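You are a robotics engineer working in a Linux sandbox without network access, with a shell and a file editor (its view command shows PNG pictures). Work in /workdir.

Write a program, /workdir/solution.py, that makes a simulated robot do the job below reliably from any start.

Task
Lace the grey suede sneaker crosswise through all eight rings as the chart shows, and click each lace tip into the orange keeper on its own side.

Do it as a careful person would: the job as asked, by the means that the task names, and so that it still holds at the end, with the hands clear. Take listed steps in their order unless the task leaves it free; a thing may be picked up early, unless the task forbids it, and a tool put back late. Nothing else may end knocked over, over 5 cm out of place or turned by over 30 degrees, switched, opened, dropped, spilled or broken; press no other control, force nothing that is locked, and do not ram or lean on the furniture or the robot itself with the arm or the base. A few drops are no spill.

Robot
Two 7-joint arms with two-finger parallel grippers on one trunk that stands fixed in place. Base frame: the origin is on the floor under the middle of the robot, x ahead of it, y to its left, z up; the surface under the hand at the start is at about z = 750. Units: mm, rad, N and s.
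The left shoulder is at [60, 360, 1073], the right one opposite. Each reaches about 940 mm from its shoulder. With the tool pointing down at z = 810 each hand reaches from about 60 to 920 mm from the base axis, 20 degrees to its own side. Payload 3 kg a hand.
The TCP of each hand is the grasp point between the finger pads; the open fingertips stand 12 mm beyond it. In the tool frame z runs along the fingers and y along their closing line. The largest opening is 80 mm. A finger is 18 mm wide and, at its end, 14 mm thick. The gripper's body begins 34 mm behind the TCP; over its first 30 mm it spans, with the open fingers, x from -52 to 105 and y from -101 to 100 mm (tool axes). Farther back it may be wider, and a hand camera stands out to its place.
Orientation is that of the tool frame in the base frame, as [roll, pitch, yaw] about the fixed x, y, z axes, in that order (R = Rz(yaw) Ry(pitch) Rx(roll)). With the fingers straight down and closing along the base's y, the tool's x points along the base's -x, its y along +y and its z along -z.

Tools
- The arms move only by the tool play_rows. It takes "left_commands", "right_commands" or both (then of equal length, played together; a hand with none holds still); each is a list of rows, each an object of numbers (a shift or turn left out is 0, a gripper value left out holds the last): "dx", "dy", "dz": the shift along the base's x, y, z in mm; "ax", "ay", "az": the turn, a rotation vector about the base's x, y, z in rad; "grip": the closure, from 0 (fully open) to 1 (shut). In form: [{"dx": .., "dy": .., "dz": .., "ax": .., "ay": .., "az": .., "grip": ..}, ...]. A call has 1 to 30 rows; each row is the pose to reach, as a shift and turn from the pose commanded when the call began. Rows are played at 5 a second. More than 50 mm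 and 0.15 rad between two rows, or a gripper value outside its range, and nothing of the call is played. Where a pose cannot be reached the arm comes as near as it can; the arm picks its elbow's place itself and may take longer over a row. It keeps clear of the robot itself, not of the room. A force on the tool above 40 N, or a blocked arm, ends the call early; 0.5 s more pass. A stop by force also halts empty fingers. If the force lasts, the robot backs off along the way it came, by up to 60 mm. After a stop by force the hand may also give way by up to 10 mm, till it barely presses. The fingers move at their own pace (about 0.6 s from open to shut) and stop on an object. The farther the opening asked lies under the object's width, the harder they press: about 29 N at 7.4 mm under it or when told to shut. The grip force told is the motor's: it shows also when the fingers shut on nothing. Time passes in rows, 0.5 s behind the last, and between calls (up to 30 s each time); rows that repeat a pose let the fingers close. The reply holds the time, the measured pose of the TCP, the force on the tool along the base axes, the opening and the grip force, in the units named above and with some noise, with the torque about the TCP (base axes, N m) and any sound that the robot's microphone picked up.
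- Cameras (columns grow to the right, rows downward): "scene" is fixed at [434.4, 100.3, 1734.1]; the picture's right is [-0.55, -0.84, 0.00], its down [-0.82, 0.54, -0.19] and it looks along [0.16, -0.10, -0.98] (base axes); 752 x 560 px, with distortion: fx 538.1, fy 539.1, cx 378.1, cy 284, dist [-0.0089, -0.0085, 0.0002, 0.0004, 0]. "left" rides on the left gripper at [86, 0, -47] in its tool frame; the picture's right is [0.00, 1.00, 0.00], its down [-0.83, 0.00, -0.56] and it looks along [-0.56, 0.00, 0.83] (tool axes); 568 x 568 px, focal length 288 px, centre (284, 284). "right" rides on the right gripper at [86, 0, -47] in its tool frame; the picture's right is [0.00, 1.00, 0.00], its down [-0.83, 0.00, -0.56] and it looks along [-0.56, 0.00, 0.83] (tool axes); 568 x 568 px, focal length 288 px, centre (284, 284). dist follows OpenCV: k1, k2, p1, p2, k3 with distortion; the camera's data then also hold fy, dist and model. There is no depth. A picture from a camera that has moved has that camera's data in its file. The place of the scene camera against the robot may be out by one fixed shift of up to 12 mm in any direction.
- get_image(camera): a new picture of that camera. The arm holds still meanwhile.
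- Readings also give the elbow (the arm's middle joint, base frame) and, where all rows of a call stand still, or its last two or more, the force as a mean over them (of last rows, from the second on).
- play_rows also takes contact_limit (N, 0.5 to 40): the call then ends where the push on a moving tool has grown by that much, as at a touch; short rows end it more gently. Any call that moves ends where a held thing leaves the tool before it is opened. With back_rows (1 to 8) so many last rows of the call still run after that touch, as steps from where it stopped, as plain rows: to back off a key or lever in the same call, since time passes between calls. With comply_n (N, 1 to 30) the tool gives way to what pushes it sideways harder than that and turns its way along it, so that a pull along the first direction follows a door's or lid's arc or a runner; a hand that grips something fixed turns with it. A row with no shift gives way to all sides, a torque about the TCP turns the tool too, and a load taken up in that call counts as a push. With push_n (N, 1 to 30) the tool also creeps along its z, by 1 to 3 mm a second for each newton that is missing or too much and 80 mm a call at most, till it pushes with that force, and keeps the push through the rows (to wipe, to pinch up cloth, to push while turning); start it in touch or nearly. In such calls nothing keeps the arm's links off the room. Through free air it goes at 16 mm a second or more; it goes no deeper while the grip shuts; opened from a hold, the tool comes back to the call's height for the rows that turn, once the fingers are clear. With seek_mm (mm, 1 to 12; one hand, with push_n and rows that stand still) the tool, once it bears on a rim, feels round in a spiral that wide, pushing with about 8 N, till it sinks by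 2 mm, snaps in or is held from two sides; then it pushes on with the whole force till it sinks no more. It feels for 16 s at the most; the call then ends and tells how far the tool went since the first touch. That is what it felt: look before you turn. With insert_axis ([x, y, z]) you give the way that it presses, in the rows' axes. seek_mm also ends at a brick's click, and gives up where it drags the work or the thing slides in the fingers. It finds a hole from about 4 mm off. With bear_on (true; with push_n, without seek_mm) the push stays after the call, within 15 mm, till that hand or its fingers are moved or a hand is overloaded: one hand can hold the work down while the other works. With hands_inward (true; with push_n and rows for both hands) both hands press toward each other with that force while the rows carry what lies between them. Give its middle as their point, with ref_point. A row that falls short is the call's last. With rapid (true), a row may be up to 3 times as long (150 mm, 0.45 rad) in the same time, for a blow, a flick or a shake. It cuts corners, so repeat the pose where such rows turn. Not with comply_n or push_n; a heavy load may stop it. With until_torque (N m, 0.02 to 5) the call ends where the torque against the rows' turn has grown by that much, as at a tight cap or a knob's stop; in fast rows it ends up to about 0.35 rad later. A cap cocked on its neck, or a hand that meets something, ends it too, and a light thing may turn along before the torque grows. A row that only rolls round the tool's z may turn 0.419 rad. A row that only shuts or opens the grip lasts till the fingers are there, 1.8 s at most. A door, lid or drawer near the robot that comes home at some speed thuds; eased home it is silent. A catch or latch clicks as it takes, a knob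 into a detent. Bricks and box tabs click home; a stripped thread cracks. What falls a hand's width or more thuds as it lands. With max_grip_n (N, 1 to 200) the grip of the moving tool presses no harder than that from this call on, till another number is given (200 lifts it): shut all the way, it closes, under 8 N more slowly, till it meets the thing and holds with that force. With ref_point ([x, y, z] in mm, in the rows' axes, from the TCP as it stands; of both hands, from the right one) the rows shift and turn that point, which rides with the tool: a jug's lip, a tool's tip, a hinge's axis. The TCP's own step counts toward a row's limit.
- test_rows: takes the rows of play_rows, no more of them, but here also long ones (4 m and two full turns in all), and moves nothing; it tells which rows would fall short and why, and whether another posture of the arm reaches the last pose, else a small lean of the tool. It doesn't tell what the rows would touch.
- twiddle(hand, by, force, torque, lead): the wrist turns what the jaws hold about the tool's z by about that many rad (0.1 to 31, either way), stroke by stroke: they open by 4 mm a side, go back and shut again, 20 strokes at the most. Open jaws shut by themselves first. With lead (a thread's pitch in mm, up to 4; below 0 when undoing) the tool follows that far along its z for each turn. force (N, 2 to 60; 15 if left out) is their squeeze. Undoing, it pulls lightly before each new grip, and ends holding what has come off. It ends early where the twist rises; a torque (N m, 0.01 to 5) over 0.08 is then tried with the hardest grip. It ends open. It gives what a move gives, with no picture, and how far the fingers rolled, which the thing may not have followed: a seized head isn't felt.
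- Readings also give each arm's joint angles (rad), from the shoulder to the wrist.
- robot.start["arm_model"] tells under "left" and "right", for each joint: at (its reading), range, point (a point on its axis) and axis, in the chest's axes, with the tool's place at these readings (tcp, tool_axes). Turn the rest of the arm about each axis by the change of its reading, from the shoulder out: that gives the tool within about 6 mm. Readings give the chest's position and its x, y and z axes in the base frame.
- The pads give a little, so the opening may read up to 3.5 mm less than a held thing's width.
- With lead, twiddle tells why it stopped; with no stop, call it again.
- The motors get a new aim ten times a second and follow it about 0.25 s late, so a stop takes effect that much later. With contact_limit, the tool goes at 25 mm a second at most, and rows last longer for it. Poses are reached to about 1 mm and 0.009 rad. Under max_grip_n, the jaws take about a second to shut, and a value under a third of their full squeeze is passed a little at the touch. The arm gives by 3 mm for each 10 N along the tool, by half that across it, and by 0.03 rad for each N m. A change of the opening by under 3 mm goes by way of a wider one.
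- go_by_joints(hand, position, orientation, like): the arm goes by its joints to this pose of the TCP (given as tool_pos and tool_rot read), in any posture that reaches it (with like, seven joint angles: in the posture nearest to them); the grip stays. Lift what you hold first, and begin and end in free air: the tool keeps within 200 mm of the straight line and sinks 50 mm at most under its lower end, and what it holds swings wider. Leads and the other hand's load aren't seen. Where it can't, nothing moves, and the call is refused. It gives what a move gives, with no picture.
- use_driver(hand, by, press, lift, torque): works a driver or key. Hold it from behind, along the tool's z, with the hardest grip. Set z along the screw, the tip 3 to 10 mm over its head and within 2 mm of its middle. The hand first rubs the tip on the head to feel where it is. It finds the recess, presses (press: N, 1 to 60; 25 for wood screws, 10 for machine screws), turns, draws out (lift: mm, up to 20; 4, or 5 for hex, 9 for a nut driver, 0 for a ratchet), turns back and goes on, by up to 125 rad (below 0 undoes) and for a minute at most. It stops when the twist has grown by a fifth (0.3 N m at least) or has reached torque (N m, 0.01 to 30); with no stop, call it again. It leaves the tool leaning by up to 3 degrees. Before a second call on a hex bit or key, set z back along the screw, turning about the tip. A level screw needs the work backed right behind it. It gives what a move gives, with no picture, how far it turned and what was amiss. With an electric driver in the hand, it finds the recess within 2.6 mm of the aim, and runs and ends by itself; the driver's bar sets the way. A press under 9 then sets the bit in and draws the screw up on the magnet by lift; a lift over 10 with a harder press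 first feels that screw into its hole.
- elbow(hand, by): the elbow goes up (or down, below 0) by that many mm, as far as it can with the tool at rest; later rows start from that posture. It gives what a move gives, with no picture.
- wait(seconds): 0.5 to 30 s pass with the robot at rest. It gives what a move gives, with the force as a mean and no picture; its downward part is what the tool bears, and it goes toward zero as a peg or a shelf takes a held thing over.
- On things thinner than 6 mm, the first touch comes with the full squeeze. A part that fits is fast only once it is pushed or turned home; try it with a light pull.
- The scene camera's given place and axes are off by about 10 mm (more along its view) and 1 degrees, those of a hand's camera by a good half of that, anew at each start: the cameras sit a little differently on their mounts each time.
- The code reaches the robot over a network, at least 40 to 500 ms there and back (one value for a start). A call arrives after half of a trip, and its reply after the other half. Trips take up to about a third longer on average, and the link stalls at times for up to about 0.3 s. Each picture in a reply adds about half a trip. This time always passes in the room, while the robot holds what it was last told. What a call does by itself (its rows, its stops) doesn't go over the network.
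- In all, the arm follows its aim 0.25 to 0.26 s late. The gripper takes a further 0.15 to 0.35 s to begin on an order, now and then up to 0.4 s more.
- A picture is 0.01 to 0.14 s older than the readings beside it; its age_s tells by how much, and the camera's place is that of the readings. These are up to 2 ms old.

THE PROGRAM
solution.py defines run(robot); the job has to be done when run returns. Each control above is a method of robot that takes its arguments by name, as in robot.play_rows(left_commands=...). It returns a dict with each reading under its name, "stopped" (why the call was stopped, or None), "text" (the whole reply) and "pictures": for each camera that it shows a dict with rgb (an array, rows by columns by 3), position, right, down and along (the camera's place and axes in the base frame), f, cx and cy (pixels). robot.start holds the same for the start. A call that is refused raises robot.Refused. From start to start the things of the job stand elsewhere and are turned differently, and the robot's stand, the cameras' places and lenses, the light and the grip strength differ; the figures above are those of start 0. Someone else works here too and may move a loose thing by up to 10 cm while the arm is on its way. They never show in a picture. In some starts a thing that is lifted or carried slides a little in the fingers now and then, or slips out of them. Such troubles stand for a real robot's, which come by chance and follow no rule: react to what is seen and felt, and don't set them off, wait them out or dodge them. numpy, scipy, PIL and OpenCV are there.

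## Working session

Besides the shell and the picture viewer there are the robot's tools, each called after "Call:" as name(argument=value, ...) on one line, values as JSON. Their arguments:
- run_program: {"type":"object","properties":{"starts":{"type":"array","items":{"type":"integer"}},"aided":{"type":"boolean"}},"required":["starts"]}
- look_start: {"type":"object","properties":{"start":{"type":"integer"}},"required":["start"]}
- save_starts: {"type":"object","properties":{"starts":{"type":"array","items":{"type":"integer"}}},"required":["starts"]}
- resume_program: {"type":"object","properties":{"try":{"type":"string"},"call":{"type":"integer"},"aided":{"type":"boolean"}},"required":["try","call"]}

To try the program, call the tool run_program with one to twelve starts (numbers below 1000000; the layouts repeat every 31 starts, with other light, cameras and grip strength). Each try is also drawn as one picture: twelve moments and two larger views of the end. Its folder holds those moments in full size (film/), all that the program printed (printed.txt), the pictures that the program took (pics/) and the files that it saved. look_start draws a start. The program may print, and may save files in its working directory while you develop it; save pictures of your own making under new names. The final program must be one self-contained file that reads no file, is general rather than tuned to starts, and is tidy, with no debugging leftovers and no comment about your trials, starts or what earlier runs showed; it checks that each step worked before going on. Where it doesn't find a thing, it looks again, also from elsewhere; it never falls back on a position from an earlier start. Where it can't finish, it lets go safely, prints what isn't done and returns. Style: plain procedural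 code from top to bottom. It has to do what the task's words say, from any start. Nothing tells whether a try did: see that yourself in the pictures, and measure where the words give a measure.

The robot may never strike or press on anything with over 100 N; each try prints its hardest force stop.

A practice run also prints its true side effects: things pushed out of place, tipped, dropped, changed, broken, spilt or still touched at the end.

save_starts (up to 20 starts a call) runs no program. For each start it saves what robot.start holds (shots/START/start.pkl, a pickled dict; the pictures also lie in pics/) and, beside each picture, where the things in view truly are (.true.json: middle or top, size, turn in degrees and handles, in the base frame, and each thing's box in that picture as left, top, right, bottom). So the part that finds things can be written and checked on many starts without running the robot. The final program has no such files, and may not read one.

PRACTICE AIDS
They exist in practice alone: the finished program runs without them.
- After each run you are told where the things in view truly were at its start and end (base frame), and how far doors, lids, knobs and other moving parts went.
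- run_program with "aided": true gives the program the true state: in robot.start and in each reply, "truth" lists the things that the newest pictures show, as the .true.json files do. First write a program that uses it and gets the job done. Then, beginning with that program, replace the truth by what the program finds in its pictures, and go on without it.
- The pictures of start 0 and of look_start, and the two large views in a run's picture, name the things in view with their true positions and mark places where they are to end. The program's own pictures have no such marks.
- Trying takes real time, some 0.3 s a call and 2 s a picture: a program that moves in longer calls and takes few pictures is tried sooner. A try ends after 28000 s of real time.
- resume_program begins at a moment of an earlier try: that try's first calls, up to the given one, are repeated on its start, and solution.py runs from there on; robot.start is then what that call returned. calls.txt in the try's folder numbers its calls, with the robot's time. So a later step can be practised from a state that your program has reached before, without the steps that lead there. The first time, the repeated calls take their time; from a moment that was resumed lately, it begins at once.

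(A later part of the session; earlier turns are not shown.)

```bash
cd /workdir; ls; wc -l p1.py p2.py p3.py; cat p1.py
```

```text
brief.py
cmp.py
dev.py
e1.py
e2.py
e3.py
e4.py
e5.py
ev.py
kin.py
lib0.py
lib1.py
mk.sh
mont.py
mp.py
off.py
old
p1.py
p2.py
p3.py
pics
pics.py
runs
shots
solution.py
spy.py
start0
tmp
trk.py
vis.py
x1.py
x2.py
x3.py
x4.py
x5.py
  445 p1.py
  518 p2.py
   91 p3.py
 1054 total
"""Lace the sneaker criss-cross and click both lace tips into the keeper.

One arm does the work. All planning is in the shoe's frame: its origin lies on the table under
the middle of the keeper, with axes toward the heel, to the left of that, and up. Lengths are mm.
"""
import itertools
import re
from types import SimpleNamespace

import cv2
import numpy as np
from scipy import ndimage
from scipy.optimize import least_squares
from scipy.spatial.transform import Rotation

HEEL, LEFT, UP = np.eye(3)
FINGERS_DOWN = np.diag([1.0, -1.0, -1.0])

# The sneaker and its lace.
TABLE_HEIGHT = 750.0
KEEPER = np.array([0.0, 0.0, 125.0])
HOLE_OFFSET, HOLE_DEPTH = 13.0, 10.0
ROWS = np.array([[-126.0, 28.0, 66.0],  # where the lace leaves the toe bar, then the four rings
                 [-103.2, 28.0, 80.7], [-77.1, 28.0, 90.5], [-51.1, 28.0, 99.1], [-25.1, 28.0, 105.4]])
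OUTLINE_ALONG = (-197, -182, -155, -126, -103, -50, -20, 0, 55, 92, 110)
OUTLINE_HALF_WIDTH = (1, 35, 48, 54, 56, 53, 47, 46, 46, 36, 1)
OUTLINE_TOP = (20, 40, 54, 68, 78, 96, 105, 108, 110, 116, 116)
TIP_LENGTH, TIP_RADIUS = 36.0, 2.5
END_LENGTH, ROW_LENGTH = 598.0, 68.0

# The robot.
PAD_HALF, FINGER_END, FINGER_THICKNESS = 9.0, 12.5, 14.0
CAMERA_MOUNT = np.array([86.0, 0.0, -47.0])
FLANGE_BACK, WRIST_OFFSET, WRIST_REACH = 207.0, 88.0, 705.0
TRAVEL_HEIGHT = 165.0
KEEPER_LEAN = 15.0
RING_DIP = 0.25


class Trouble(Exception):
    """A step did not go as planned."""


# ---------------------------------------------------------------- geometry

def unit(vector):
    return np.asarray(vector, float) / np.linalg.norm(vector)


def level(vector):
    return unit([vector[0], vector[1], 1e-9] * np.array([1, 1, 0]) + [1e-9, 0, 0])


def about(axis, degrees):
    return Rotation.from_rotvec(unit(axis) * np.radians(degrees)).as_matrix()


def hand_axes(ahead, fingers=-UP):
    """Tool axes with x along `ahead` and the fingers as nearly along `fingers` as that allows."""
    x = unit(ahead)
    z = unit(fingers - x * np.dot(fingers, x))
    return np.column_stack([x, np.cross(z, x), z])


def row_point(row, side):
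    return ROWS[row] * [1, side, 1]


def hole_point(side):
    return KEEPER + side * HOLE_OFFSET * LEFT


def make_tip(nose, axis):
    axis = unit(axis)
    return SimpleNamespace(nose=nose, axis=axis, middle=nose - TIP_LENGTH / 2 * axis, rear=nose - TIP_LENGTH * axis)


def grid(*ranges):
    return np.array(list(itertools.product(*ranges)), float)


def shoe_height(points):
    along, across = points[..., 0], np.abs(points[..., 1])
    half = np.interp(along, OUTLINE_ALONG, OUTLINE_HALF_WIDTH, left=1e-3, right=1e-3)
    height = np.interp(along, OUTLINE_ALONG, OUTLINE_TOP) * np.clip(1 - (across / half) ** 4, 0, 1) ** 0.4
    for u, v, z in ROWS[1:]:
        height = np.where((abs(along - u) < 9) & (abs(across - v) < 3), z + 9, height)
    return np.where((abs(along) < 10) & (across < 24), KEEPER[2], height)


BODY = np.vstack([grid((-8, 0, 8), range(-100, 101, 5), (-34,)),
                  grid((-18, 18), range(-90, 91, 5), (-34,)),
                  grid((-26, 26), range(-100, 101, 5), (-46,)),
                  grid((-52, -42), range(-20, 21, 5), (-48, -85)),
                  grid((45, 60, 75, 90, 105), range(-20, 21, 5), (-40,)),
                  grid((105,), range(-20, 21, 5), (-75,))])


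def body_is_clear(position, axes, margin=1.0):
    """Whether the hand's body stays off the table, the shoe and the chart behind the heel."""
    points = position + BODY @ axes.T
    near = np.max([shoe_height(points + shift) for shift in (margin * LEFT, -margin * LEFT)], axis=0)
    return bool(np.all(points[:, 2] > near + margin / 2) and np.all(points[:, 0] + 0.6 * abs(points[:, 1]) < 200))


# ---------------------------------------------------------------- moving the arm

def pose(job):
    position = np.array(job.reading[job.hand + "_tool_pos"], float)
    axes = Rotation.from_euler("xyz", job.reading[job.hand + "_tool_rot"]).as_matrix()
    return job.axes.T @ (position - job.origin), job.axes.T @ axes


def shoulder(job):
    return job.axes.T @ (job.shoulder - job.origin)


def lean_and_yaw(job, position, axes):
    """Split an orientation into its lean and its yaw, and tell how far the wrist is from its stops.

    The last joint cannot turn all the way round, so yaw is counted from the middle of its gap.
    """
    lean = np.cross(-UP, axes[:, 2])
    lean *= np.arctan2(np.linalg.norm(lean), -axes[2, 2]) / max(np.linalg.norm(lean), 1e-9)
    ahead = Rotation.from_rotvec(-lean).apply(axes[:, 0])
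    outward = position - shoulder(job)
    gap = np.arctan2(outward[1], outward[0]) + np.radians(-45 if job.hand == "left" else 52)
    turned = (np.arctan2(ahead[1], ahead[0]) - gap) % (2 * np.pi)
    return lean, gap + turned, np.degrees(min(turned, 2 * np.pi - turned))


def wrist_distance(job, position, axes):
    flange = position - FLANGE_BACK * axes[:, 2] - shoulder(job)
    along = flange @ axes[:, 2]
    return np.hypot(along, np.linalg.norm(flange - along * axes[:, 2]) - WRIST_OFFSET)


def in_reach(job, position, axes):
    return wrist_distance(job, position, axes) < WRIST_REACH and lean_and_yaw(job, position, axes)[2] > 20


def brought_in_reach(job, position, axes):
    while wrist_distance(job, position, axes) > WRIST_REACH:
        position = position + 5 * level(shoulder(job) - position)
    return position


def listen(job, reading):
    job.heard += " ".join(re.findall(r"^heard:(.*)", reading["text"], re.MULTILINE))
    return reading


def play(job, rows, **options):
    job.reading = listen(job, job.robot.play_rows(**{job.hand + "_commands": rows}, **options))
    return job.reading["stopped"]


def jaw_width(job):
    return job.reading[job.hand + "_grip_width"]


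def has_tip(job):
    return 2.6 < jaw_width(job) < 6


def set_opening(job, width):
    play(job, [{"grip": 1 - width / 80}])


def plan_path(job, stops, step):
    position, axes = pose(job)
    path = []
    for target, target_axes in stops:
        lean, yaw, _ = lean_and_yaw(job, position, axes)
        target_lean, target_yaw, _ = lean_and_yaw(job, target, target_axes)
        turn = abs(target_yaw - yaw) + np.linalg.norm(target_lean - lean)
        count = int(np.ceil(max(np.linalg.norm(target - position) / step, turn / 0.125, 1)))
        for t in np.arange(1, count + 1) / count:
            tilted = Rotation.from_rotvec(lean + t * (target_lean - lean)).as_matrix()
            turned = about(UP, np.degrees(yaw + t * (target_yaw - yaw)))
            path.append((position + t * (target - position), tilted @ turned @ FINGERS_DOWN))
        position, axes = target, target_axes
    return path + path[-1:]


def travel(job, *stops, step=35.0, opening=None, may_stop=False, **options):
    """Move through the given (position, axes) poses; returns whether a touch ended the move early."""
    path = plan_path(job, stops, step)
    while path:
        position, axes = pose(job)
        rows, reached, last = [], [0], np.zeros(6)
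        while reached[-1] < len(path) and len(rows) < 30:
            target, target_axes = path[reached[-1]]
            row = np.r_[job.axes @ (target - position), job.axes @ Rotation.from_matrix(target_axes @ axes.T).as_rotvec()]
            if rows and np.linalg.norm(row[3:]) > 2.6:
                break
            parts = np.ceil(max(np.linalg.norm((row - last)[:3]) / 48, np.linalg.norm((row - last)[3:]) / 0.145, 1))
            last = last + (row - last) / parts
            rows.append(dict(zip(("dx", "dy", "dz", "ax", "ay", "az"), map(float, last))))
            reached.append(reached[-1] + int(parts == 1))
        if opening is not None:
            rows[0]["grip"], opening = 1 - opening / 80, None
        stopped = play(job, rows, **options) or ""
        if job.held is not None and not has_tip(job):
            raise Trouble("the tip slipped out of the fingers")
        if "left the tool" in stopped:
            played = re.search(r"row (\d+)", stopped)
            path = path[reached[min(int(played.group(1)), len(rows)) if played else 1]:]
        elif stopped and may_stop:
            return True
        elif stopped:
            raise Trouble(f"the arm was stopped: {stopped}")
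        elif np.linalg.norm(pose(job)[0] - position - job.axes.T @ last[:3]) > 25:
            raise Trouble("a pose was out of reach")
        else:
            path = path[reached[-1]:]
    return False


def settle(job, position, axes, point=np.zeros(3), tolerance=0.9):
    """Repeat a pose until the given point of the tool is where it should be."""
    for _ in range(4):
        now, now_axes = pose(job)
        miss = np.linalg.norm(now + now_axes @ point - position - axes @ point)
        if miss < tolerance or np.linalg.norm(job.reading[job.hand + "_force"]) > 3:
            break
        travel(job, (position, axes))
    if miss > 3:
        raise Trouble("the arm does not reach its pose")


def hop(job, position, axes, opening=None, height=None):
    """Go to a pose by way of a height at which the hand clears the shoe."""
    height = height or job.travel_height
    now, now_axes = pose(job)
    stops = [(position, axes)]
    if position[2] < height:
        stops.insert(0, (brought_in_reach(job, np.r_[position[:2], height], axes), axes))
    if now[2] < height - 10:
        stops.insert(0, (brought_in_reach(job, np.r_[now[:2], height], now_axes), now_axes))
    travel(job, *stops, opening=opening)


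# ---------------------------------------------------------------- pictures

def as_view(job, picture):
    axes = job.axes.T @ np.column_stack([picture["right"], picture["down"], picture["along"]])
    red, green, blue = cv2.GaussianBlur(picture["rgb"].astype(np.float32), (0, 0), 0.6).transpose(2, 0, 1)
    return SimpleNamespace(red=red, green=green, blue=blue, axes=axes,
                           position=job.axes.T @ (np.array(picture["position"], float) - job.origin),
                           focal=np.array([picture["f"], picture.get("fy", picture["f"])], float),
                           centre=np.array([picture["cx"], picture["cy"]], float) - 0.5)


def remounted(view, mount):
    """The view as seen from where the hand camera truly sits: a shift and a turn in its own axes."""
    axes = view.axes @ Rotation.from_rotvec(mount[3:]).as_matrix()
    return SimpleNamespace(**{**vars(view), "position": view.position + view.axes @ mount[:3], "axes": axes})


def look(job):
    return remounted(as_view(job, listen(job, job.robot.get_image(camera=job.hand))["pictures"][job.hand]), job.mount)


def project(view, points):
    seen = (np.asarray(points, float) - view.position) @ view.axes
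    return seen[..., :2] / np.maximum(seen[..., 2:], 1e-3) * view.focal + view.centre


def pixels_per_mm(view, point):
    return view.focal[0] / max((point - view.position) @ view.axes[:, 2], 20.0)


def ray(view, pixel):
    return unit(view.axes @ np.r_[(pixel - view.centre) / view.focal, 1.0])


def at_height(view, pixel, height):
    direction = ray(view, pixel)
    return view.position + direction * (height - view.position[2]) / min(direction[2], -1e-3)


def sample(view, image, points, outside=0.0):
    pixels = project(view, points)
    return ndimage.map_coordinates(image.astype(np.float32), [pixels[..., 1], pixels[..., 0]], order=1, cval=outside)


def orange_mask(view):
    return (view.red > 1.55 * view.green) & (view.red > 2 * view.blue) & (view.green > 0.9 * view.blue) & (view.red > 45)


def table_mask(view):
    return (view.green > 1.08 * view.red + 1) & (view.green > 0.93 * view.blue) & (view.green > 18)


def brass_mask(view):
    return (view.red - view.blue > 0.27 * view.red + 3) & (view.green > 0.68 * view.red) & (view.green < 1.2 * view.red)


# ---------------------------------------------------------------- finding the shoe

def move_frame(job, shift, degrees):
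    turn = about(UP, degrees)
    job.origin, job.axes = job.origin + job.axes @ shift, job.axes @ turn
    for end in job.ends.values():
        end.tip = make_tip(turn.T @ (end.tip.nose - shift), turn.T @ end.tip.axis)


def spot_shoe(view):
    """Rough place and direction of the shoe: an orange block with the shoe's colours around it."""
    orange, table = orange_mask(view), table_mask(view)
    if table.mean() < 0.03:
        return None
    dark = (np.maximum(view.red, view.green) < 0.75 * np.median(view.green[table])) & ~table
    wood = (view.red > 1.1 * view.green) & (view.green > 1.1 * view.blue) & ~orange
    tongue = grid(range(-114, -24, 6), range(-24, 25, 6), (0,))
    tongue[:, 2] = 103 + 0.3 * tongue[:, 0]
    parts = [(dark, tongue), (dark, grid(range(-186, -162, 6), range(-18, 19, 6), (42,))),
             (wood, grid(range(36, 76, 6), range(-10, 11, 5), (75,))),
             (table, grid(range(-194, 107, 15), (-125, -105, 105, 125), (0,))),
             (~table, grid(range(-164, -43, 8), (-44, 44), (25,)))]
    angles = np.arange(-180, 180, 2)
    turns = np.array([about(UP, angle).T for angle in angles])
    count, _, stats, centres = cv2.connectedComponentsWithStats(orange.astype(np.uint8))
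    best, best_score = None, 0.68
    for i in range(1, count):
        keeper = at_height(view, centres[i], KEEPER[2] - 4)
        if 450 < stats[i, 4] / pixels_per_mm(view, keeper) ** 2 < 5000:
            foot = keeper * [1, 1, 0]
            scores = np.mean([sample(view, mask, foot + points @ turns).mean(1) for mask, points in parts], axis=0)
            if scores.max() > best_score:
                best, best_score = (foot, angles[scores.argmax()]), scores.max()
    return best


def keeper_holes(view, wanted=2):
    """Pixels of the keeper's open holes, from right to left, or None."""
    count, labels, stats, centres = cv2.connectedComponentsWithStats(orange_mask(view).astype(np.uint8))
    scale = pixels_per_mm(view, KEEPER)
    redness = view.red - (view.green + view.blue) / 2
    for i in range(1, count):
        if not 400 < stats[i, 4] / scale ** 2 < 6000:
            continue
        if np.linalg.norm(at_height(view, centres[i], KEEPER[2]) - KEEPER) > 130:
            continue
        gaps, gap_count = ndimage.label(ndimage.binary_fill_holes(labels == i) & (labels != i))
        holes = []
        for gap in (gaps == j + 1 for j in range(gap_count)):
            if 15 < gap.sum() / scale ** 2 < 110 and view.red[gap].min() < 0.7 * np.median(view.red[labels == i]):
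                near = ndimage.binary_dilation(gap, np.ones((5, 5)))
                orange = np.median(redness[ndimage.binary_dilation(near, np.ones((3, 3))) & ~near])
                weight = np.clip((0.8 * orange - redness) / (0.6 * orange), 0, 1) * near
                holes.append(np.array(ndimage.center_of_mass(weight)[::-1]))
        holes.sort(key=lambda pixel: at_height(view, pixel, KEEPER[2])[1])
        if len(holes) == wanted:
            span = np.linalg.norm(at_height(view, holes[-1], KEEPER[2]) - at_height(view, holes[0], KEEPER[2]))
            if abs(span - 2 * HOLE_OFFSET * (wanted - 1)) < 5:
                return np.array(holes)
    return None


def view_keeper(job, yaw=0, pitch=0, roll=0, back=130, aside=0, above=230):
    """Look down at the keeper, with the camera on the robot's side of the hand when yaw is 0."""
    upright = hand_axes(about(UP, yaw) @ level(shoulder(job)))
    axes = upright @ about([0, 1, 0], -pitch) @ about([1, 0, 0], roll)
    camera = KEEPER + upright @ [back, aside, -above]
    hop(job, brought_in_reach(job, camera - axes @ CAMERA_MOUNT, axes), axes, opening=80)
    return look(job)


def fit_keeper(sightings, fit_mount):
    """Shift and turn of the keeper (and of the camera on its mount) that explain the holes seen."""
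    def misfit(x):
        holes = KEEPER + x[:3] + np.outer([-HOLE_OFFSET, HOLE_OFFSET], about(UP, x[3]) @ LEFT)
        errors = [(project(remounted(view, x[4:]), holes) - pixels).ravel() for view, pixels in sightings]
        firmness = 0.15 if fit_mount else 1000.0
        return np.r_[np.concatenate(errors), firmness * x[4:7] / 5, firmness * x[7:] / 0.01, firmness * x[2] / 5]
    fit = least_squares(misfit, np.zeros(10), x_scale="jac")
    return fit.x, np.abs(fit.fun[:-7]).max()


def find_shoe(job):
    """Put the frame roughly on the shoe, from the hand camera or else from the scene camera."""
    for back, aside, above in ((150, 0, 260), (200, 120, 330), (200, -120, 330)):
        found = spot_shoe(view_keeper(job, back=back, aside=aside, above=above))
        if found:
            return move_frame(job, *found)
    park(job, job.hand)
    found = spot_shoe(as_view(job, job.robot.get_image(camera="scene")["pictures"]["scene"]))
    if not found:
        raise Trouble("the sneaker is not to be seen")
    return move_frame(job, *found)


def calibrate(job):
    """Measure the keeper's holes from all round: that gives the shoe's frame and the camera's mount."""
    way = 1 if job.hand == "left" else -1
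    stations = [(0, 25, 0, 110, 0, 120), (65 * way, 0, 20 * way, 70, -40 * way, 140), (65 * way, 0, 0, 70, 0, 130),
                (0, 0, 0, 130, 0, 210), (-65 * way, 0, -20 * way, 70, 40 * way, 140), (-65 * way, 0, 0, 70, 0, 130),
                (-110 * way, 0, 0, 70, 0, 140)]
    for _ in range(3):
        job.mount = np.zeros(6)
        find_shoe(job)
        views = [view_keeper(job, *station) for station in stations]
        sightings = [(view, pixels) for view in views if (pixels := keeper_holes(view)) is not None]
        if len(sightings) >= 6:
            fit, worst = fit_keeper(sightings, fit_mount=True)
            if worst < 1.5:
                job.mount = fit[4:]
                return move_frame(job, fit[:3], fit[3])
    raise Trouble("the keeper could not be measured")


def park(job, hand):
    """Draw an arm back beside its shoulder, clear of the table and of the other arm."""
    arm = SimpleNamespace(**{**vars(job), "hand": hand, "shoulder": shoulder_place(job.robot, hand)})
    place = arm.shoulder + [270, 160 if hand == "left" else -160, 80]
    hop(arm, job.axes.T @ (place - job.origin), job.axes.T @ hand_axes([-1, 0, 0]), height=300)
    job.reading = arm.reading


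def shoulder_place(robot, hand):
    chest = np.array(robot.start["chest position"], float)
    return chest + np.array(robot.start["arm_model"][hand]["point"][0]) @ np.array(robot.start["chest axes"])


def begin(robot):
    """Find the shoe in the scene picture, choose the arm for it and draw the other one back."""
    job = SimpleNamespace(robot=robot, reading=robot.start, hand="left", shoulder=shoulder_place(robot, "left"),
                          origin=TABLE_HEIGHT * UP, axes=np.eye(3), mount=np.zeros(6), held=None, ends={},
                          heard="", travel_height=TRAVEL_HEIGHT)
    found = spot_shoe(as_view(job, robot.start["pictures"]["scene"]))
    if not found:
        park(job, "left")
        park(job, "right")
        found = spot_shoe(as_view(job, robot.get_image(camera="scene")["pictures"]["scene"]))
    if not found:
        raise Trouble("the sneaker is not to be seen")
    move_frame(job, *found)
    left, right = (np.linalg.norm((shoulder_place(robot, hand) - job.origin)[:2]) for hand in ("left", "right"))
    job.hand = "left" if left < max(815, right) else "right"
    job.shoulder = shoulder_place(robot, job.hand)
    park(job, "right" if job.hand == "left" else "left")
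    return job
```

```bash
cd /workdir; cat p3.py; cat mk.sh; cat spy.py; cat x5.py
```

```text
# ---------------------------------------------------------------- the job

def next_step(job, end):
    """Look at this end's tip and do the next thing that its place calls for."""
    tip = find_tip(job, end)
    last = job.ends[-end.home].laced
    if end.entered and lies_in_ring(tip, end.rings + 1, -end.side):
        return draw_out(job, end, upright=last and end.rings == 3)
    if end.entered and -end.side * tip.rear[1] > ROWS[0, 1]:
        count_ring(end, 1)
    end.entered = False
    upright = last and end.rings == 4
    grasp = plan_rear_grasp(job, tip, upright)
    if grasp is None:
        return shift_tip(job, end, upright)
    if end.rings == 4 and not upright:
        parking = free_spot(job, row_point(4, end.side), free_length(end) - 50, upright=True)
    grip_tip(job, tip, *grasp)
    if end.rings in (0, 1, 3) or end.snug:
        position, axes = pose(job)
        travel(job, (brought_in_reach(job, np.r_[position[:2] - 50 * level(position)[:2] * end.laced, 150.0], axes), axes), step=12)
    else:
        draw_slack(job, end)
        end.snug = True
    end.laced = end.rings == 4
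    if end.laced and upright:
        click_in(job, end)
    elif end.laced:
        lay_down(job, end, parking, run_in=60)
    elif upright:
        raise Trouble("the lace has missed its last ring")
    else:
        put_through(job, end)


def let_go(job, end):
    """After a mishap: lay down a tip that is still held, or note where it has fallen, and rise clear."""
    job.reading = listen(job, job.robot.wait(seconds=1))
    if job.held is not None and has_tip(job):
        try:
            spot = free_spot(job, row_point(end.rings, end.side), 190, backward=job.held.axis[0] < 0)
            lay_down(job, end, spot, run_in=70)
        except (Trouble, job.robot.Refused) as trouble:
            print(f"The tip could not be laid down: {trouble}.")
    if job.held is not None:
        release(job, end, 14)
        if not end.entered:
            below = np.r_[end.tip.middle[:2], shoe_height(end.tip.middle) + TIP_RADIUS]
            end.tip = make_tip(below + TIP_LENGTH / 2 * level(end.tip.axis), level(end.tip.axis))
    set_opening(job, 14)
    position, axes = pose(job)
    travel(job, (brought_in_reach(job, position - 30 * axes[:, 2], axes), axes), step=8, may_stop=True)


def unfinished_end(job):
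    """The left end is laced first; then the right end is laced and clicked in, and the left one last."""
    left, right = job.ends[1], job.ends[-1]
    return left if not left.laced else right if not right.clicked else left if not left.clicked else None


def lace_shoe(job):
    job.ends = job.ends or {side: SimpleNamespace(home=side, side=side, rings=0, entered=False, snug=False, laced=False, clicked=False,
                                      tip=make_tip(np.array([-158.0, side * 135, TIP_RADIUS]), -HEEL)) for side in (1, -1)}
    mishaps = 0
    for _ in range(70):
        end = unfinished_end(job)
        if end is None or mishaps > MISHAPS:
            break
        try:
            next_step(job, end)
            if unfinished_end(job) is None:
                check_keeper(job)
        except (Trouble, job.robot.Refused) as trouble:
            print(f"Trying again: {trouble}.")
            mishaps += 1
            try:
                let_go(job, end)
                measure_shoe(job)
            except (Trouble, job.robot.Refused) as trouble:
                print(f"While recovering: {trouble}.")


MISHAPS = 2
def run(robot):
    job = begin(robot)
    calibrate(job)
    lace_shoe(job)
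    park(job, job.hand)
    _print([(e.rings, e.clicked) for e in job.ends.values()])
#!/bin/bash
# mk.sh xfile [run call]
cd /workdir
{ cat p1.py p2.py; [ -f p3.py ] && sed 's/^def run(robot)/def main(robot)/' p3.py; 
if [ -n "$2" ]; then echo; echo "ST = $(python3 -c "
from off import *
st=states('runs/$2'); print(repr(st[max(k for k in st if k<=$3)]))")"; fi
[ "$1" != "-" ] && cat $1; cat spy.py; } > solution.py
python3 -c "import ast;ast.parse(open('solution.py').read())"


# ======================= development logging =======================
import inspect, pickle, traceback, time
np.set_printoptions(precision=1, suppress=True, linewidth=220)
LOG = open('log.txt', 'w')
DEV = SimpleNamespace(n=0, job=None)
_print = print
def print(*a):
    _print(*a, file=LOG, flush=True)
def state():
    j = DEV.job
    def tp(t): return None if t is None else (t.nose.tolist(), t.axis.tolist())
    return dict(hand=j.hand, shoulder=j.shoulder.tolist(), origin=j.origin.tolist(), axes=j.axes.tolist(), mount=j.mount.tolist(), held=tp(j.held), travel_height=j.travel_height,
                ends={s: {k: (tp(v) if k == 'tip' else (v.item() if isinstance(v, np.generic) else v)) for k, v in vars(e).items()} for s, e in getattr(j, 'ends', {}).items()})
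def restore(robot, st):
    def tp(t): return None if t is None else make_tip(np.array(t[0]), np.array(t[1]))
    job = SimpleNamespace(robot=robot, reading=robot.wait(seconds=0.5), hand=st['hand'], held=tp(st['held']), heard='', travel_height=st.get('travel_height', 165.), **{k: np.array(st[k]) for k in ('shoulder', 'origin', 'axes', 'mount')})
    job.ends = {s: SimpleNamespace(**{k: (tp(v) if k == 'tip' else v) for k, v in e.items()}) for s, e in st['ends'].items()}
    return job
STATES = open('states.txt', 'w')
class Spy:
    def __init__(s, robot): s.r = robot; s.start = robot.start; s.Refused = robot.Refused
    def __getattr__(s, name):
        def call(**kw):
            names = []
            f = inspect.currentframe().f_back
            while f and f.f_code.co_name != 'run':
                if 'job' in f.f_locals: DEV.job = f.f_locals['job']
                if f.f_code.co_name not in ('play', 'travel', 'look', '<listcomp>', 'main', 'hop', 'next_step', 'lace_shoe'): names.append(f.f_code.co_name)
                f = f.f_back
            if DEV.job: _print(DEV.n, repr(state()), file=STATES, flush=True)
            r = getattr(s.r, name)(**kw); DEV.n += 1; j = DEV.job
            tag = '<'.join(names[:3])
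            if name == 'get_image':
                tr = [((j.axes.T @ (np.array(t['centre']) - j.origin)).round().tolist(), t.get('tilt')) for t in r.get('truth') or [] if 'tip' in t['name']] if j else ''
                print(DEV.n, 'PIC', tag, tr)
            elif j and j.hand + '_tool_pos' in r:
                h = j.hand; p, R = pose(SimpleNamespace(**{**vars(j), 'reading': r}))
                extra = [l for l in r['text'].split('\n') if l and not l.startswith(('left', 'right', 'chest', 'clock'))]
                print(DEV.n, 't%.0f' % r['clock'], tag, 'p', p, 'az %.0f' % np.degrees(np.arctan2(R[1, 0], R[0, 0])), 'F', j.axes.T @ r[h + '_force'], 'w', r[h + '_grip_width'], 'q7 %.2f' % r[h + '_joint angles'][6], r['stopped'] or '', extra or '')
            return r
        return call
_settle = settle
def settle(job, position, axes, point=np.zeros(3), tolerance=0.7):
    _settle(job, position, axes, point, tolerance); p, R = pose(job)
    print('   settled', p + R @ point - position - axes @ point, np.degrees(Rotation.from_matrix(R @ axes.T).as_rotvec()))
_find_tip = find_tip
def find_tip(job, end):
    t = _find_tip(job, end); print('   TIP', end.home, 'rings', end.rings, 'nose', t.nose, 'mid', t.middle, 'axis', (t.axis * 100).round(), 'len %.1f' % t.length); return t
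_grip_tip = grip_tip
def grip_tip(job, *a, **k):
    _grip_tip(job, *a, **k); print('   HELD', job.held.nose, (job.held.axis * 100).round())
def run(robot):
    try: main(Spy(robot))
    except Exception:
        _print(traceback.format_exc()[-120:]); print(traceback.format_exc())
    _print('calls', DEV.n, 'cpu %.0f' % time.process_time())
_draw_slack = draw_slack
def draw_slack(job, end, *a):
    r = _draw_slack(job, end, *a); p, R = pose(job)
    print('   DRAWN', end.rings, 'len %.0f' % np.linalg.norm(p + R @ job.held.rear - row_point(end.rings, end.side)))
    return r

def main(robot):
    job = begin(robot)
    calibrate(job)
    job.ends = {side: SimpleNamespace(home=side, side=side, rings=0, entered=False, snug=False, laced=False, clicked=False,
                                      tip=make_tip(np.array([-158.0, side * 135, TIP_RADIUS]), -HEEL)) for side in (1, -1)}
    seen = []
    for found in search_tips(job):
        for place, direction in found:
            if all(np.linalg.norm(place - s) > 40 for s in seen) and len(seen) < 6:
                seen.append(place)
                try:
                    print('   MARK', place, [(t.middle, round(t.length)) for t in tips_near(job, place, np.zeros(3), direction * np.sign(direction[1] * place[1] + 1e-9))])
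                except Trouble as t: print('   MARK', place, t)
    lace_shoe(job)
    park(job, job.hand)
    _print([(e.rings, e.clicked) for e in job.ends.values()])
```

```bash
cd /workdir; sed -n 1,270p p2.py
```

```text
def follow_shoe(job, view):
    """Put the frame back on the shoe if this view shows that it has shifted; returns by how much."""
    open_sides = [side for side in (-1, 1) if not job.ends[side].clicked]
    pixels = keeper_holes(view, len(open_sides))
    if pixels is None:
        return np.inf
    holes = np.array([at_height(view, pixel, KEEPER[2]) for pixel in pixels])
    shift = np.mean(holes - [hole_point(side) for side in open_sides], axis=0)
    turn = np.arctan2(holes[0, 0] - holes[-1, 0], holes[-1, 1] - holes[0, 1])
    moved = max(np.linalg.norm(shift), np.linalg.norm(shift + turn * ROWS[1, 0] * LEFT))
    print("   shoe", shift, "%.2f" % np.degrees(turn), "%.1f" % moved)
    if moved > 1.0:
        move_frame(job, shift, np.degrees(turn))
    return moved


def measure_shoe(job):
    """Look at the keeper from several sides until the frame is seen to sit on the shoe."""
    for attempt, yaw in enumerate((0, 35, -35, 0, 35, -35, 0, 35)):
        if attempt in (3, 6):
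            find_shoe(job)
        if follow_shoe(job, view_keeper(job, yaw, 0, 0, 60, 0, 140)) < 4:
            return
    raise Trouble("the keeper could not be measured")


# ---------------------------------------------------------------- finding a tip

def brass_marks(view, near):
    """The two end pixels of each slim brass mark that has a tip's size at about that point's distance."""
    scale = pixels_per_mm(view, near)
    mask = brass_mask(view)
    disc = cv2.getStructuringElement(cv2.MORPH_ELLIPSE, (int(5 * scale) | 1,) * 2)
    count, labels, stats, _ = cv2.connectedComponentsWithStats(cv2.morphologyEx(mask.astype(np.uint8), cv2.MORPH_CLOSE, disc))
    marks = []
    for i in np.flatnonzero((stats[:, 4] > 45 * scale ** 2) & (stats[:, 4] < 520 * scale ** 2)):
        pixels = np.argwhere(labels == i)[:, ::-1]
        middle = pixels.mean(0)
        spreads, directions = np.linalg.eigh(np.cov(pixels.T))
        along = (pixels - middle) @ directions[:, 1]
        if 2.6 < np.sqrt(12 * spreads[0]) / scale < 9.5 and 12 < np.ptp(along) / scale < 60:
            marks.append(middle + np.outer([along.min(), along.max()], directions[:, 1]))
    return marks


def crossing(views, pixels):
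    """The point nearest to the rays through one pixel of each view, and by how much they miss it."""
    across = [np.eye(3) - np.outer(d, d) for d in map(ray, views, pixels)]
    point = np.linalg.solve(sum(across), sum(a @ view.position for a, view in zip(across, views)))
    return point, sum(np.linalg.norm(a @ (point - view.position)) for a, view in zip(across, views))


def whiteness_beyond(views, end, outward):
    sideways = unit(np.cross(outward, end - views[0].position))
    points = end + np.array([[a * outward + b * sideways for b in (-2, 0, 2)] for a in (3, 5, 7)])
    return np.mean([np.log(sample(view, np.minimum(view.red, view.blue), points).max(1) + 5) for view in views])


def tips_in(views, near, heading):
    """The tips that both views show; the lace tells a tip's rear from its nose."""
    tips = []
    for first, second in itertools.product(*(brass_marks(view, near) for view in views)):
        for other in (second, second[::-1]):
            (nose, nose_miss), (rear, rear_miss) = (crossing(views, pair) for pair in zip(first, other))
            length = np.linalg.norm(nose - rear)
            if max(nose_miss, rear_miss) > 3.5 or not 19 < length < 42 or not -5 < min(nose[2], rear[2]) < 160:
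                continue
            axis = (nose - rear) / length
            if whiteness_beyond(views, nose, axis) - whiteness_beyond(views, rear, -axis) > 0.35 * axis @ heading:
                nose, rear, axis = rear, nose, -axis
            slant = abs(unit(rear - (views[0].position + views[1].position) / 2) @ axis)
            length -= TIP_RADIUS * slant / max(np.sqrt(1 - slant ** 2), 0.5)
            tip = make_tip(nose - np.clip(length - TIP_LENGTH, -2, 2) / 2 * axis, axis)
            tip.views, tip.length = views, length
            tips.append(tip)
    return tips


def tips_near(job, place, heading, ahead=None):
    """Take two pictures side by side over a place and return the tips there, the nearest first."""
    ahead = level(heading if ahead is None else ahead)
    centre = np.r_[place[:2], max(100.0, place[2] + 48)]
    for turn in (0, 30, -30, 180):
        axes = hand_axes(about(UP, turn) @ ahead)
        if lean_and_yaw(job, centre, axes)[2] > 20:
            break
    views = []
    for aside in (-30, 30):
        position = brought_in_reach(job, centre + axes @ [-25, aside, 0], axes)
        position[2] = max(position[2], shoe_height(position + grid(range(-28, 29, 2), range(-28, 29, 2), (0,))).max() + 24)
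        if views or np.linalg.norm((position - pose(job)[0])[:2]) < 70 and pose(job)[1][:, 0] @ axes[:, 0] > 0.8:
            now, now_axes = pose(job)
            travel(job, (np.r_[now[:2], max(now[2], position[2])], now_axes), (position, axes))
        else:
            hop(job, position, axes, opening=30)
        views.append(look(job))
    return sorted(tips_in(views, place, heading), key=lambda tip: np.linalg.norm(tip.middle - place))


def search_tips(job):
    """Survey the shoe and the table round it; yields the place and direction of each brass mark."""
    axes = hand_axes(level(shoulder(job)))
    for along, across in ((-90, 0), (-90, -170), (-90, 170), (-250, 0), (20, -110), (20, 110)):
        hop(job, brought_in_reach(job, np.array([along, across, 290.0]), axes), axes, opening=80)
        view = look(job)
        found = []
        for mark in brass_marks(view, view.position * [1, 1, 0] + [0, 0, 30] - 100 * axes[:, 0]):
            heights = np.arange(130.0, 0.0, -2.0)
            line = np.array([at_height(view, mark.mean(0), height) for height in heights])
            height = heights[np.argmax(heights <= shoe_height(line) + 3)]
            first, second = (at_height(view, pixel, height) for pixel in mark)
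            if np.linalg.norm(first + second) / 2 < END_LENGTH and np.linalg.norm(first - second) < 60:
                found.append(((first + second) / 2, unit(second - first)))
        yield found


def own_tip(job, end, tips):
    """Of the tips seen, the one that belongs to this end of the lace."""
    def distance(tip, other):
        return np.linalg.norm(tip.middle - other.middle)

    other = job.ends[-end.home]
    nearest = min(tips, key=lambda tip: distance(tip, other.tip), default=None)
    if nearest and distance(nearest, other.tip) < min(70, distance(nearest, end.tip)):
        other.tip = nearest
        tips = [tip for tip in tips if distance(tip, nearest) > 6]
    around = grid(range(-30, 31, 10), range(-30, 31, 10), (0,))
    tips = [tip for tip in tips if tip.middle[2] < shoe_height(tip.middle + around).max() + 30
            and np.linalg.norm(tip.rear - row_point(end.rings, end.side)) < free_length(end) + ROW_LENGTH]
    return min(tips, key=lambda tip: distance(tip, end.tip), default=None)


def find_tip(job, end):
    """Look for this end's tip where it was left, and everywhere else if it is not there."""
    tip = own_tip(job, end, tips_near(job, end.tip.middle, end.tip.axis))
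    if tip and np.linalg.norm(tip.middle - end.tip.middle) > 30:
        tip = own_tip(job, end, tips_near(job, tip.middle, tip.axis)) or tip
    if not tip:
        measure_shoe(job)
        for found in search_tips(job):
            for place, direction in sorted(found, key=lambda mark: np.linalg.norm(mark[0] - end.tip.middle))[:4]:
                outward = direction * np.sign(direction[1] * place[1] + 1e-9)
                tip = tip or own_tip(job, end, tips_near(job, place, np.zeros(3), outward))
            if tip:
                break
    if not tip:
        raise Trouble("a lace tip is not to be seen")
    end.tip = tip
    return tip


def lies_on_table(tip):
    return max(tip.nose[2], tip.rear[2]) < 5.5 and tip.length > 31


def lies_in_ring(tip, row, side):
    ring = row_point(row, side)
    if side * tip.axis[1] < 0.4:
        return False
    out = (tip.nose[1] - ring[1]) / tip.axis[1]
    return 8 < out < TIP_LENGTH + 4 and np.linalg.norm(tip.nose - out * tip.axis - ring) < 6.5


# ---------------------------------------------------------------- taking and laying down a tip

def finger_points(opening):
    across = np.r_[opening / 2:opening / 2 + FINGER_THICKNESS + 1:2]
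    return grid(range(-9, 10, 3), np.r_[-across, across], (FINGER_END,))


def blocked_share(tip, position, axes, opening):
    """How much of the table under and between the fingers is covered by anything but this tip."""
    points = position + grid(range(-10, 11, 2), np.arange(-15 - opening / 2, 15.1 + opening / 2), (FINGER_END,)) @ axes.T
    points[:, 2] = 2
    beside = abs((points - tip.rear) @ np.cross(UP, level(tip.axis)))
    points = points[beside > 5.5 + 0.3 * np.maximum((tip.rear - points) @ tip.axis, 0)]
    return 1 - np.mean(np.max([sample(view, table_mask(view), points) for view in tip.views], axis=0))


def rear_grasp_pose(tip, upright, yaw=0):
    """For threading, the nose points toward the camera; to be stood upright, away from it."""
    heading = about(UP, yaw) @ level(tip.axis)
    if upright:
        axes = hand_axes(-heading) @ about([0, 1, 0], -KEEPER_LEAN)
        touch, corner = tip.rear - 1.0 * tip.axis, [PAD_HALF, 0, FINGER_END]
    else:
        axes = hand_axes(heading)
        touch, corner = tip.rear + 3.0 * tip.axis, [0, 0, FINGER_END]
    return np.r_[touch[:2], 0.6] - axes @ corner, axes


def plan_rear_grasp(job, tip, upright):
    if not lies_on_table(tip):
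        return None
    for yaw in (0, 10, -10, 18, -18, 24, -24, 30, -30) if not upright else (0, 8, -8):
        position, axes = rear_grasp_pose(tip, upright, yaw)
        opening = 13 + abs(yaw) / 3
        if in_reach(job, position, axes) and body_is_clear(position, axes) and blocked_share(tip, position, axes, opening) < 0.02:
            return position, axes, opening
    return None


def plan_any_grasp(job, tip):
    """The grasp with most room for the fingers, wherever and however the tip lies."""
    best, least = None, np.inf
    for from_nose, yaw, roll in itertools.product((5, 12, 18, 25, 32), range(-180, 180, 15), (0, -15, 15)):
        slope = np.clip(np.degrees(np.arcsin(tip.axis[2])) * np.cos(np.radians(yaw)), -20, 20)
        axes = hand_axes(about(UP, yaw) @ level(tip.axis)) @ about([0, 1, 0], slope) @ about([1, 0, 0], roll)
        askew = abs(axes[:, 1] @ tip.axis)
        if askew > 0.55:
            continue
        opening = 12 + 20 * askew
        position = tip.nose - from_nose * tip.axis - 6.5 * axes[:, 2]
        fingers = position + finger_points(opening) @ axes.T
        sunk = max(np.max(shoe_height(fingers) - fingers[:, 2]), 0)
        cost = sunk + 6 * askew + abs(roll) / 15 + from_nose / 30 + abs(yaw) / 120
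        if cost < least and in_reach(job, position, axes) and body_is_clear(position + sunk * UP, axes, margin=3):
            cost += 60 * blocked_share(tip, position, axes, opening) * (tip.middle[2] < 8)
            if cost < least:
                position[2] += max(-1.0 - fingers[:, 2].min(), 0)
                best, least = (position, axes, opening), cost
    if best is None:
        raise Trouble("a lace tip lies where the hand cannot take it")
    return best


def grip_tip(job, tip, position, axes, opening, short=1.5):
    """Come down on a tip, close the fingers and note how it sits in them.

    A touch may stop the fingers `short` of the planned place and no more.
    """
    above = position - 14 * axes[:, 2]
    now, now_axes = pose(job)
    near = np.linalg.norm((now - position)[:2]) < 75 and now_axes[:, 0] @ axes[:, 0] > 0.7
    hop(job, above, axes, opening=opening, height=max(above[2] + 15, now[2]) if near else None)
    settle(job, above, axes, tolerance=1.2)
    for _ in range(4):
        touched = travel(job, (position, axes), step=2, contact_limit=3.5, may_stop=True)
        if touched or -0.8 < pose(job)[0][2] - position[2] < 0.6:
            break
    if pose(job)[0][2] > position[2] + short:
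        raise Trouble("something is in the way of the fingers")
    play(job, [{"grip": 1.0}], max_grip_n=7)
    play(job, [{"grip": 1.0}] * 2, max_grip_n=200)
    position, axes = pose(job)
    if not has_tip(job):
        raise Trouble("the fingers missed the tip")
    nose, axis = axes.T @ (tip.nose - position), axes.T @ tip.axis
    from_nose = np.clip((nose - [0, 0, 9]) @ axis, 0, TIP_LENGTH)
    in_jaws = unit(axis * [1, 0, 1])
    job.held = make_tip((nose - from_nose * axis) * [1, 0, 1] + from_nose * in_jaws, in_jaws)


def holding(job, nose, axes):
    """The pose that puts the held tip's nose at a point."""
    return nose - axes @ job.held.nose, axes


def release(job, end, opening):
    position, axes = pose(job)
    end.tip = make_tip(position + axes @ job.held.nose, axes @ job.held.axis)
    job.held = None
    set_opening(job, opening)


def free_spot(job, ring, distance, upright=False, backward=False):
    """Look over the table beside a ring and choose where a tip can be laid and taken again."""
    side = np.sign(ring[1])
```

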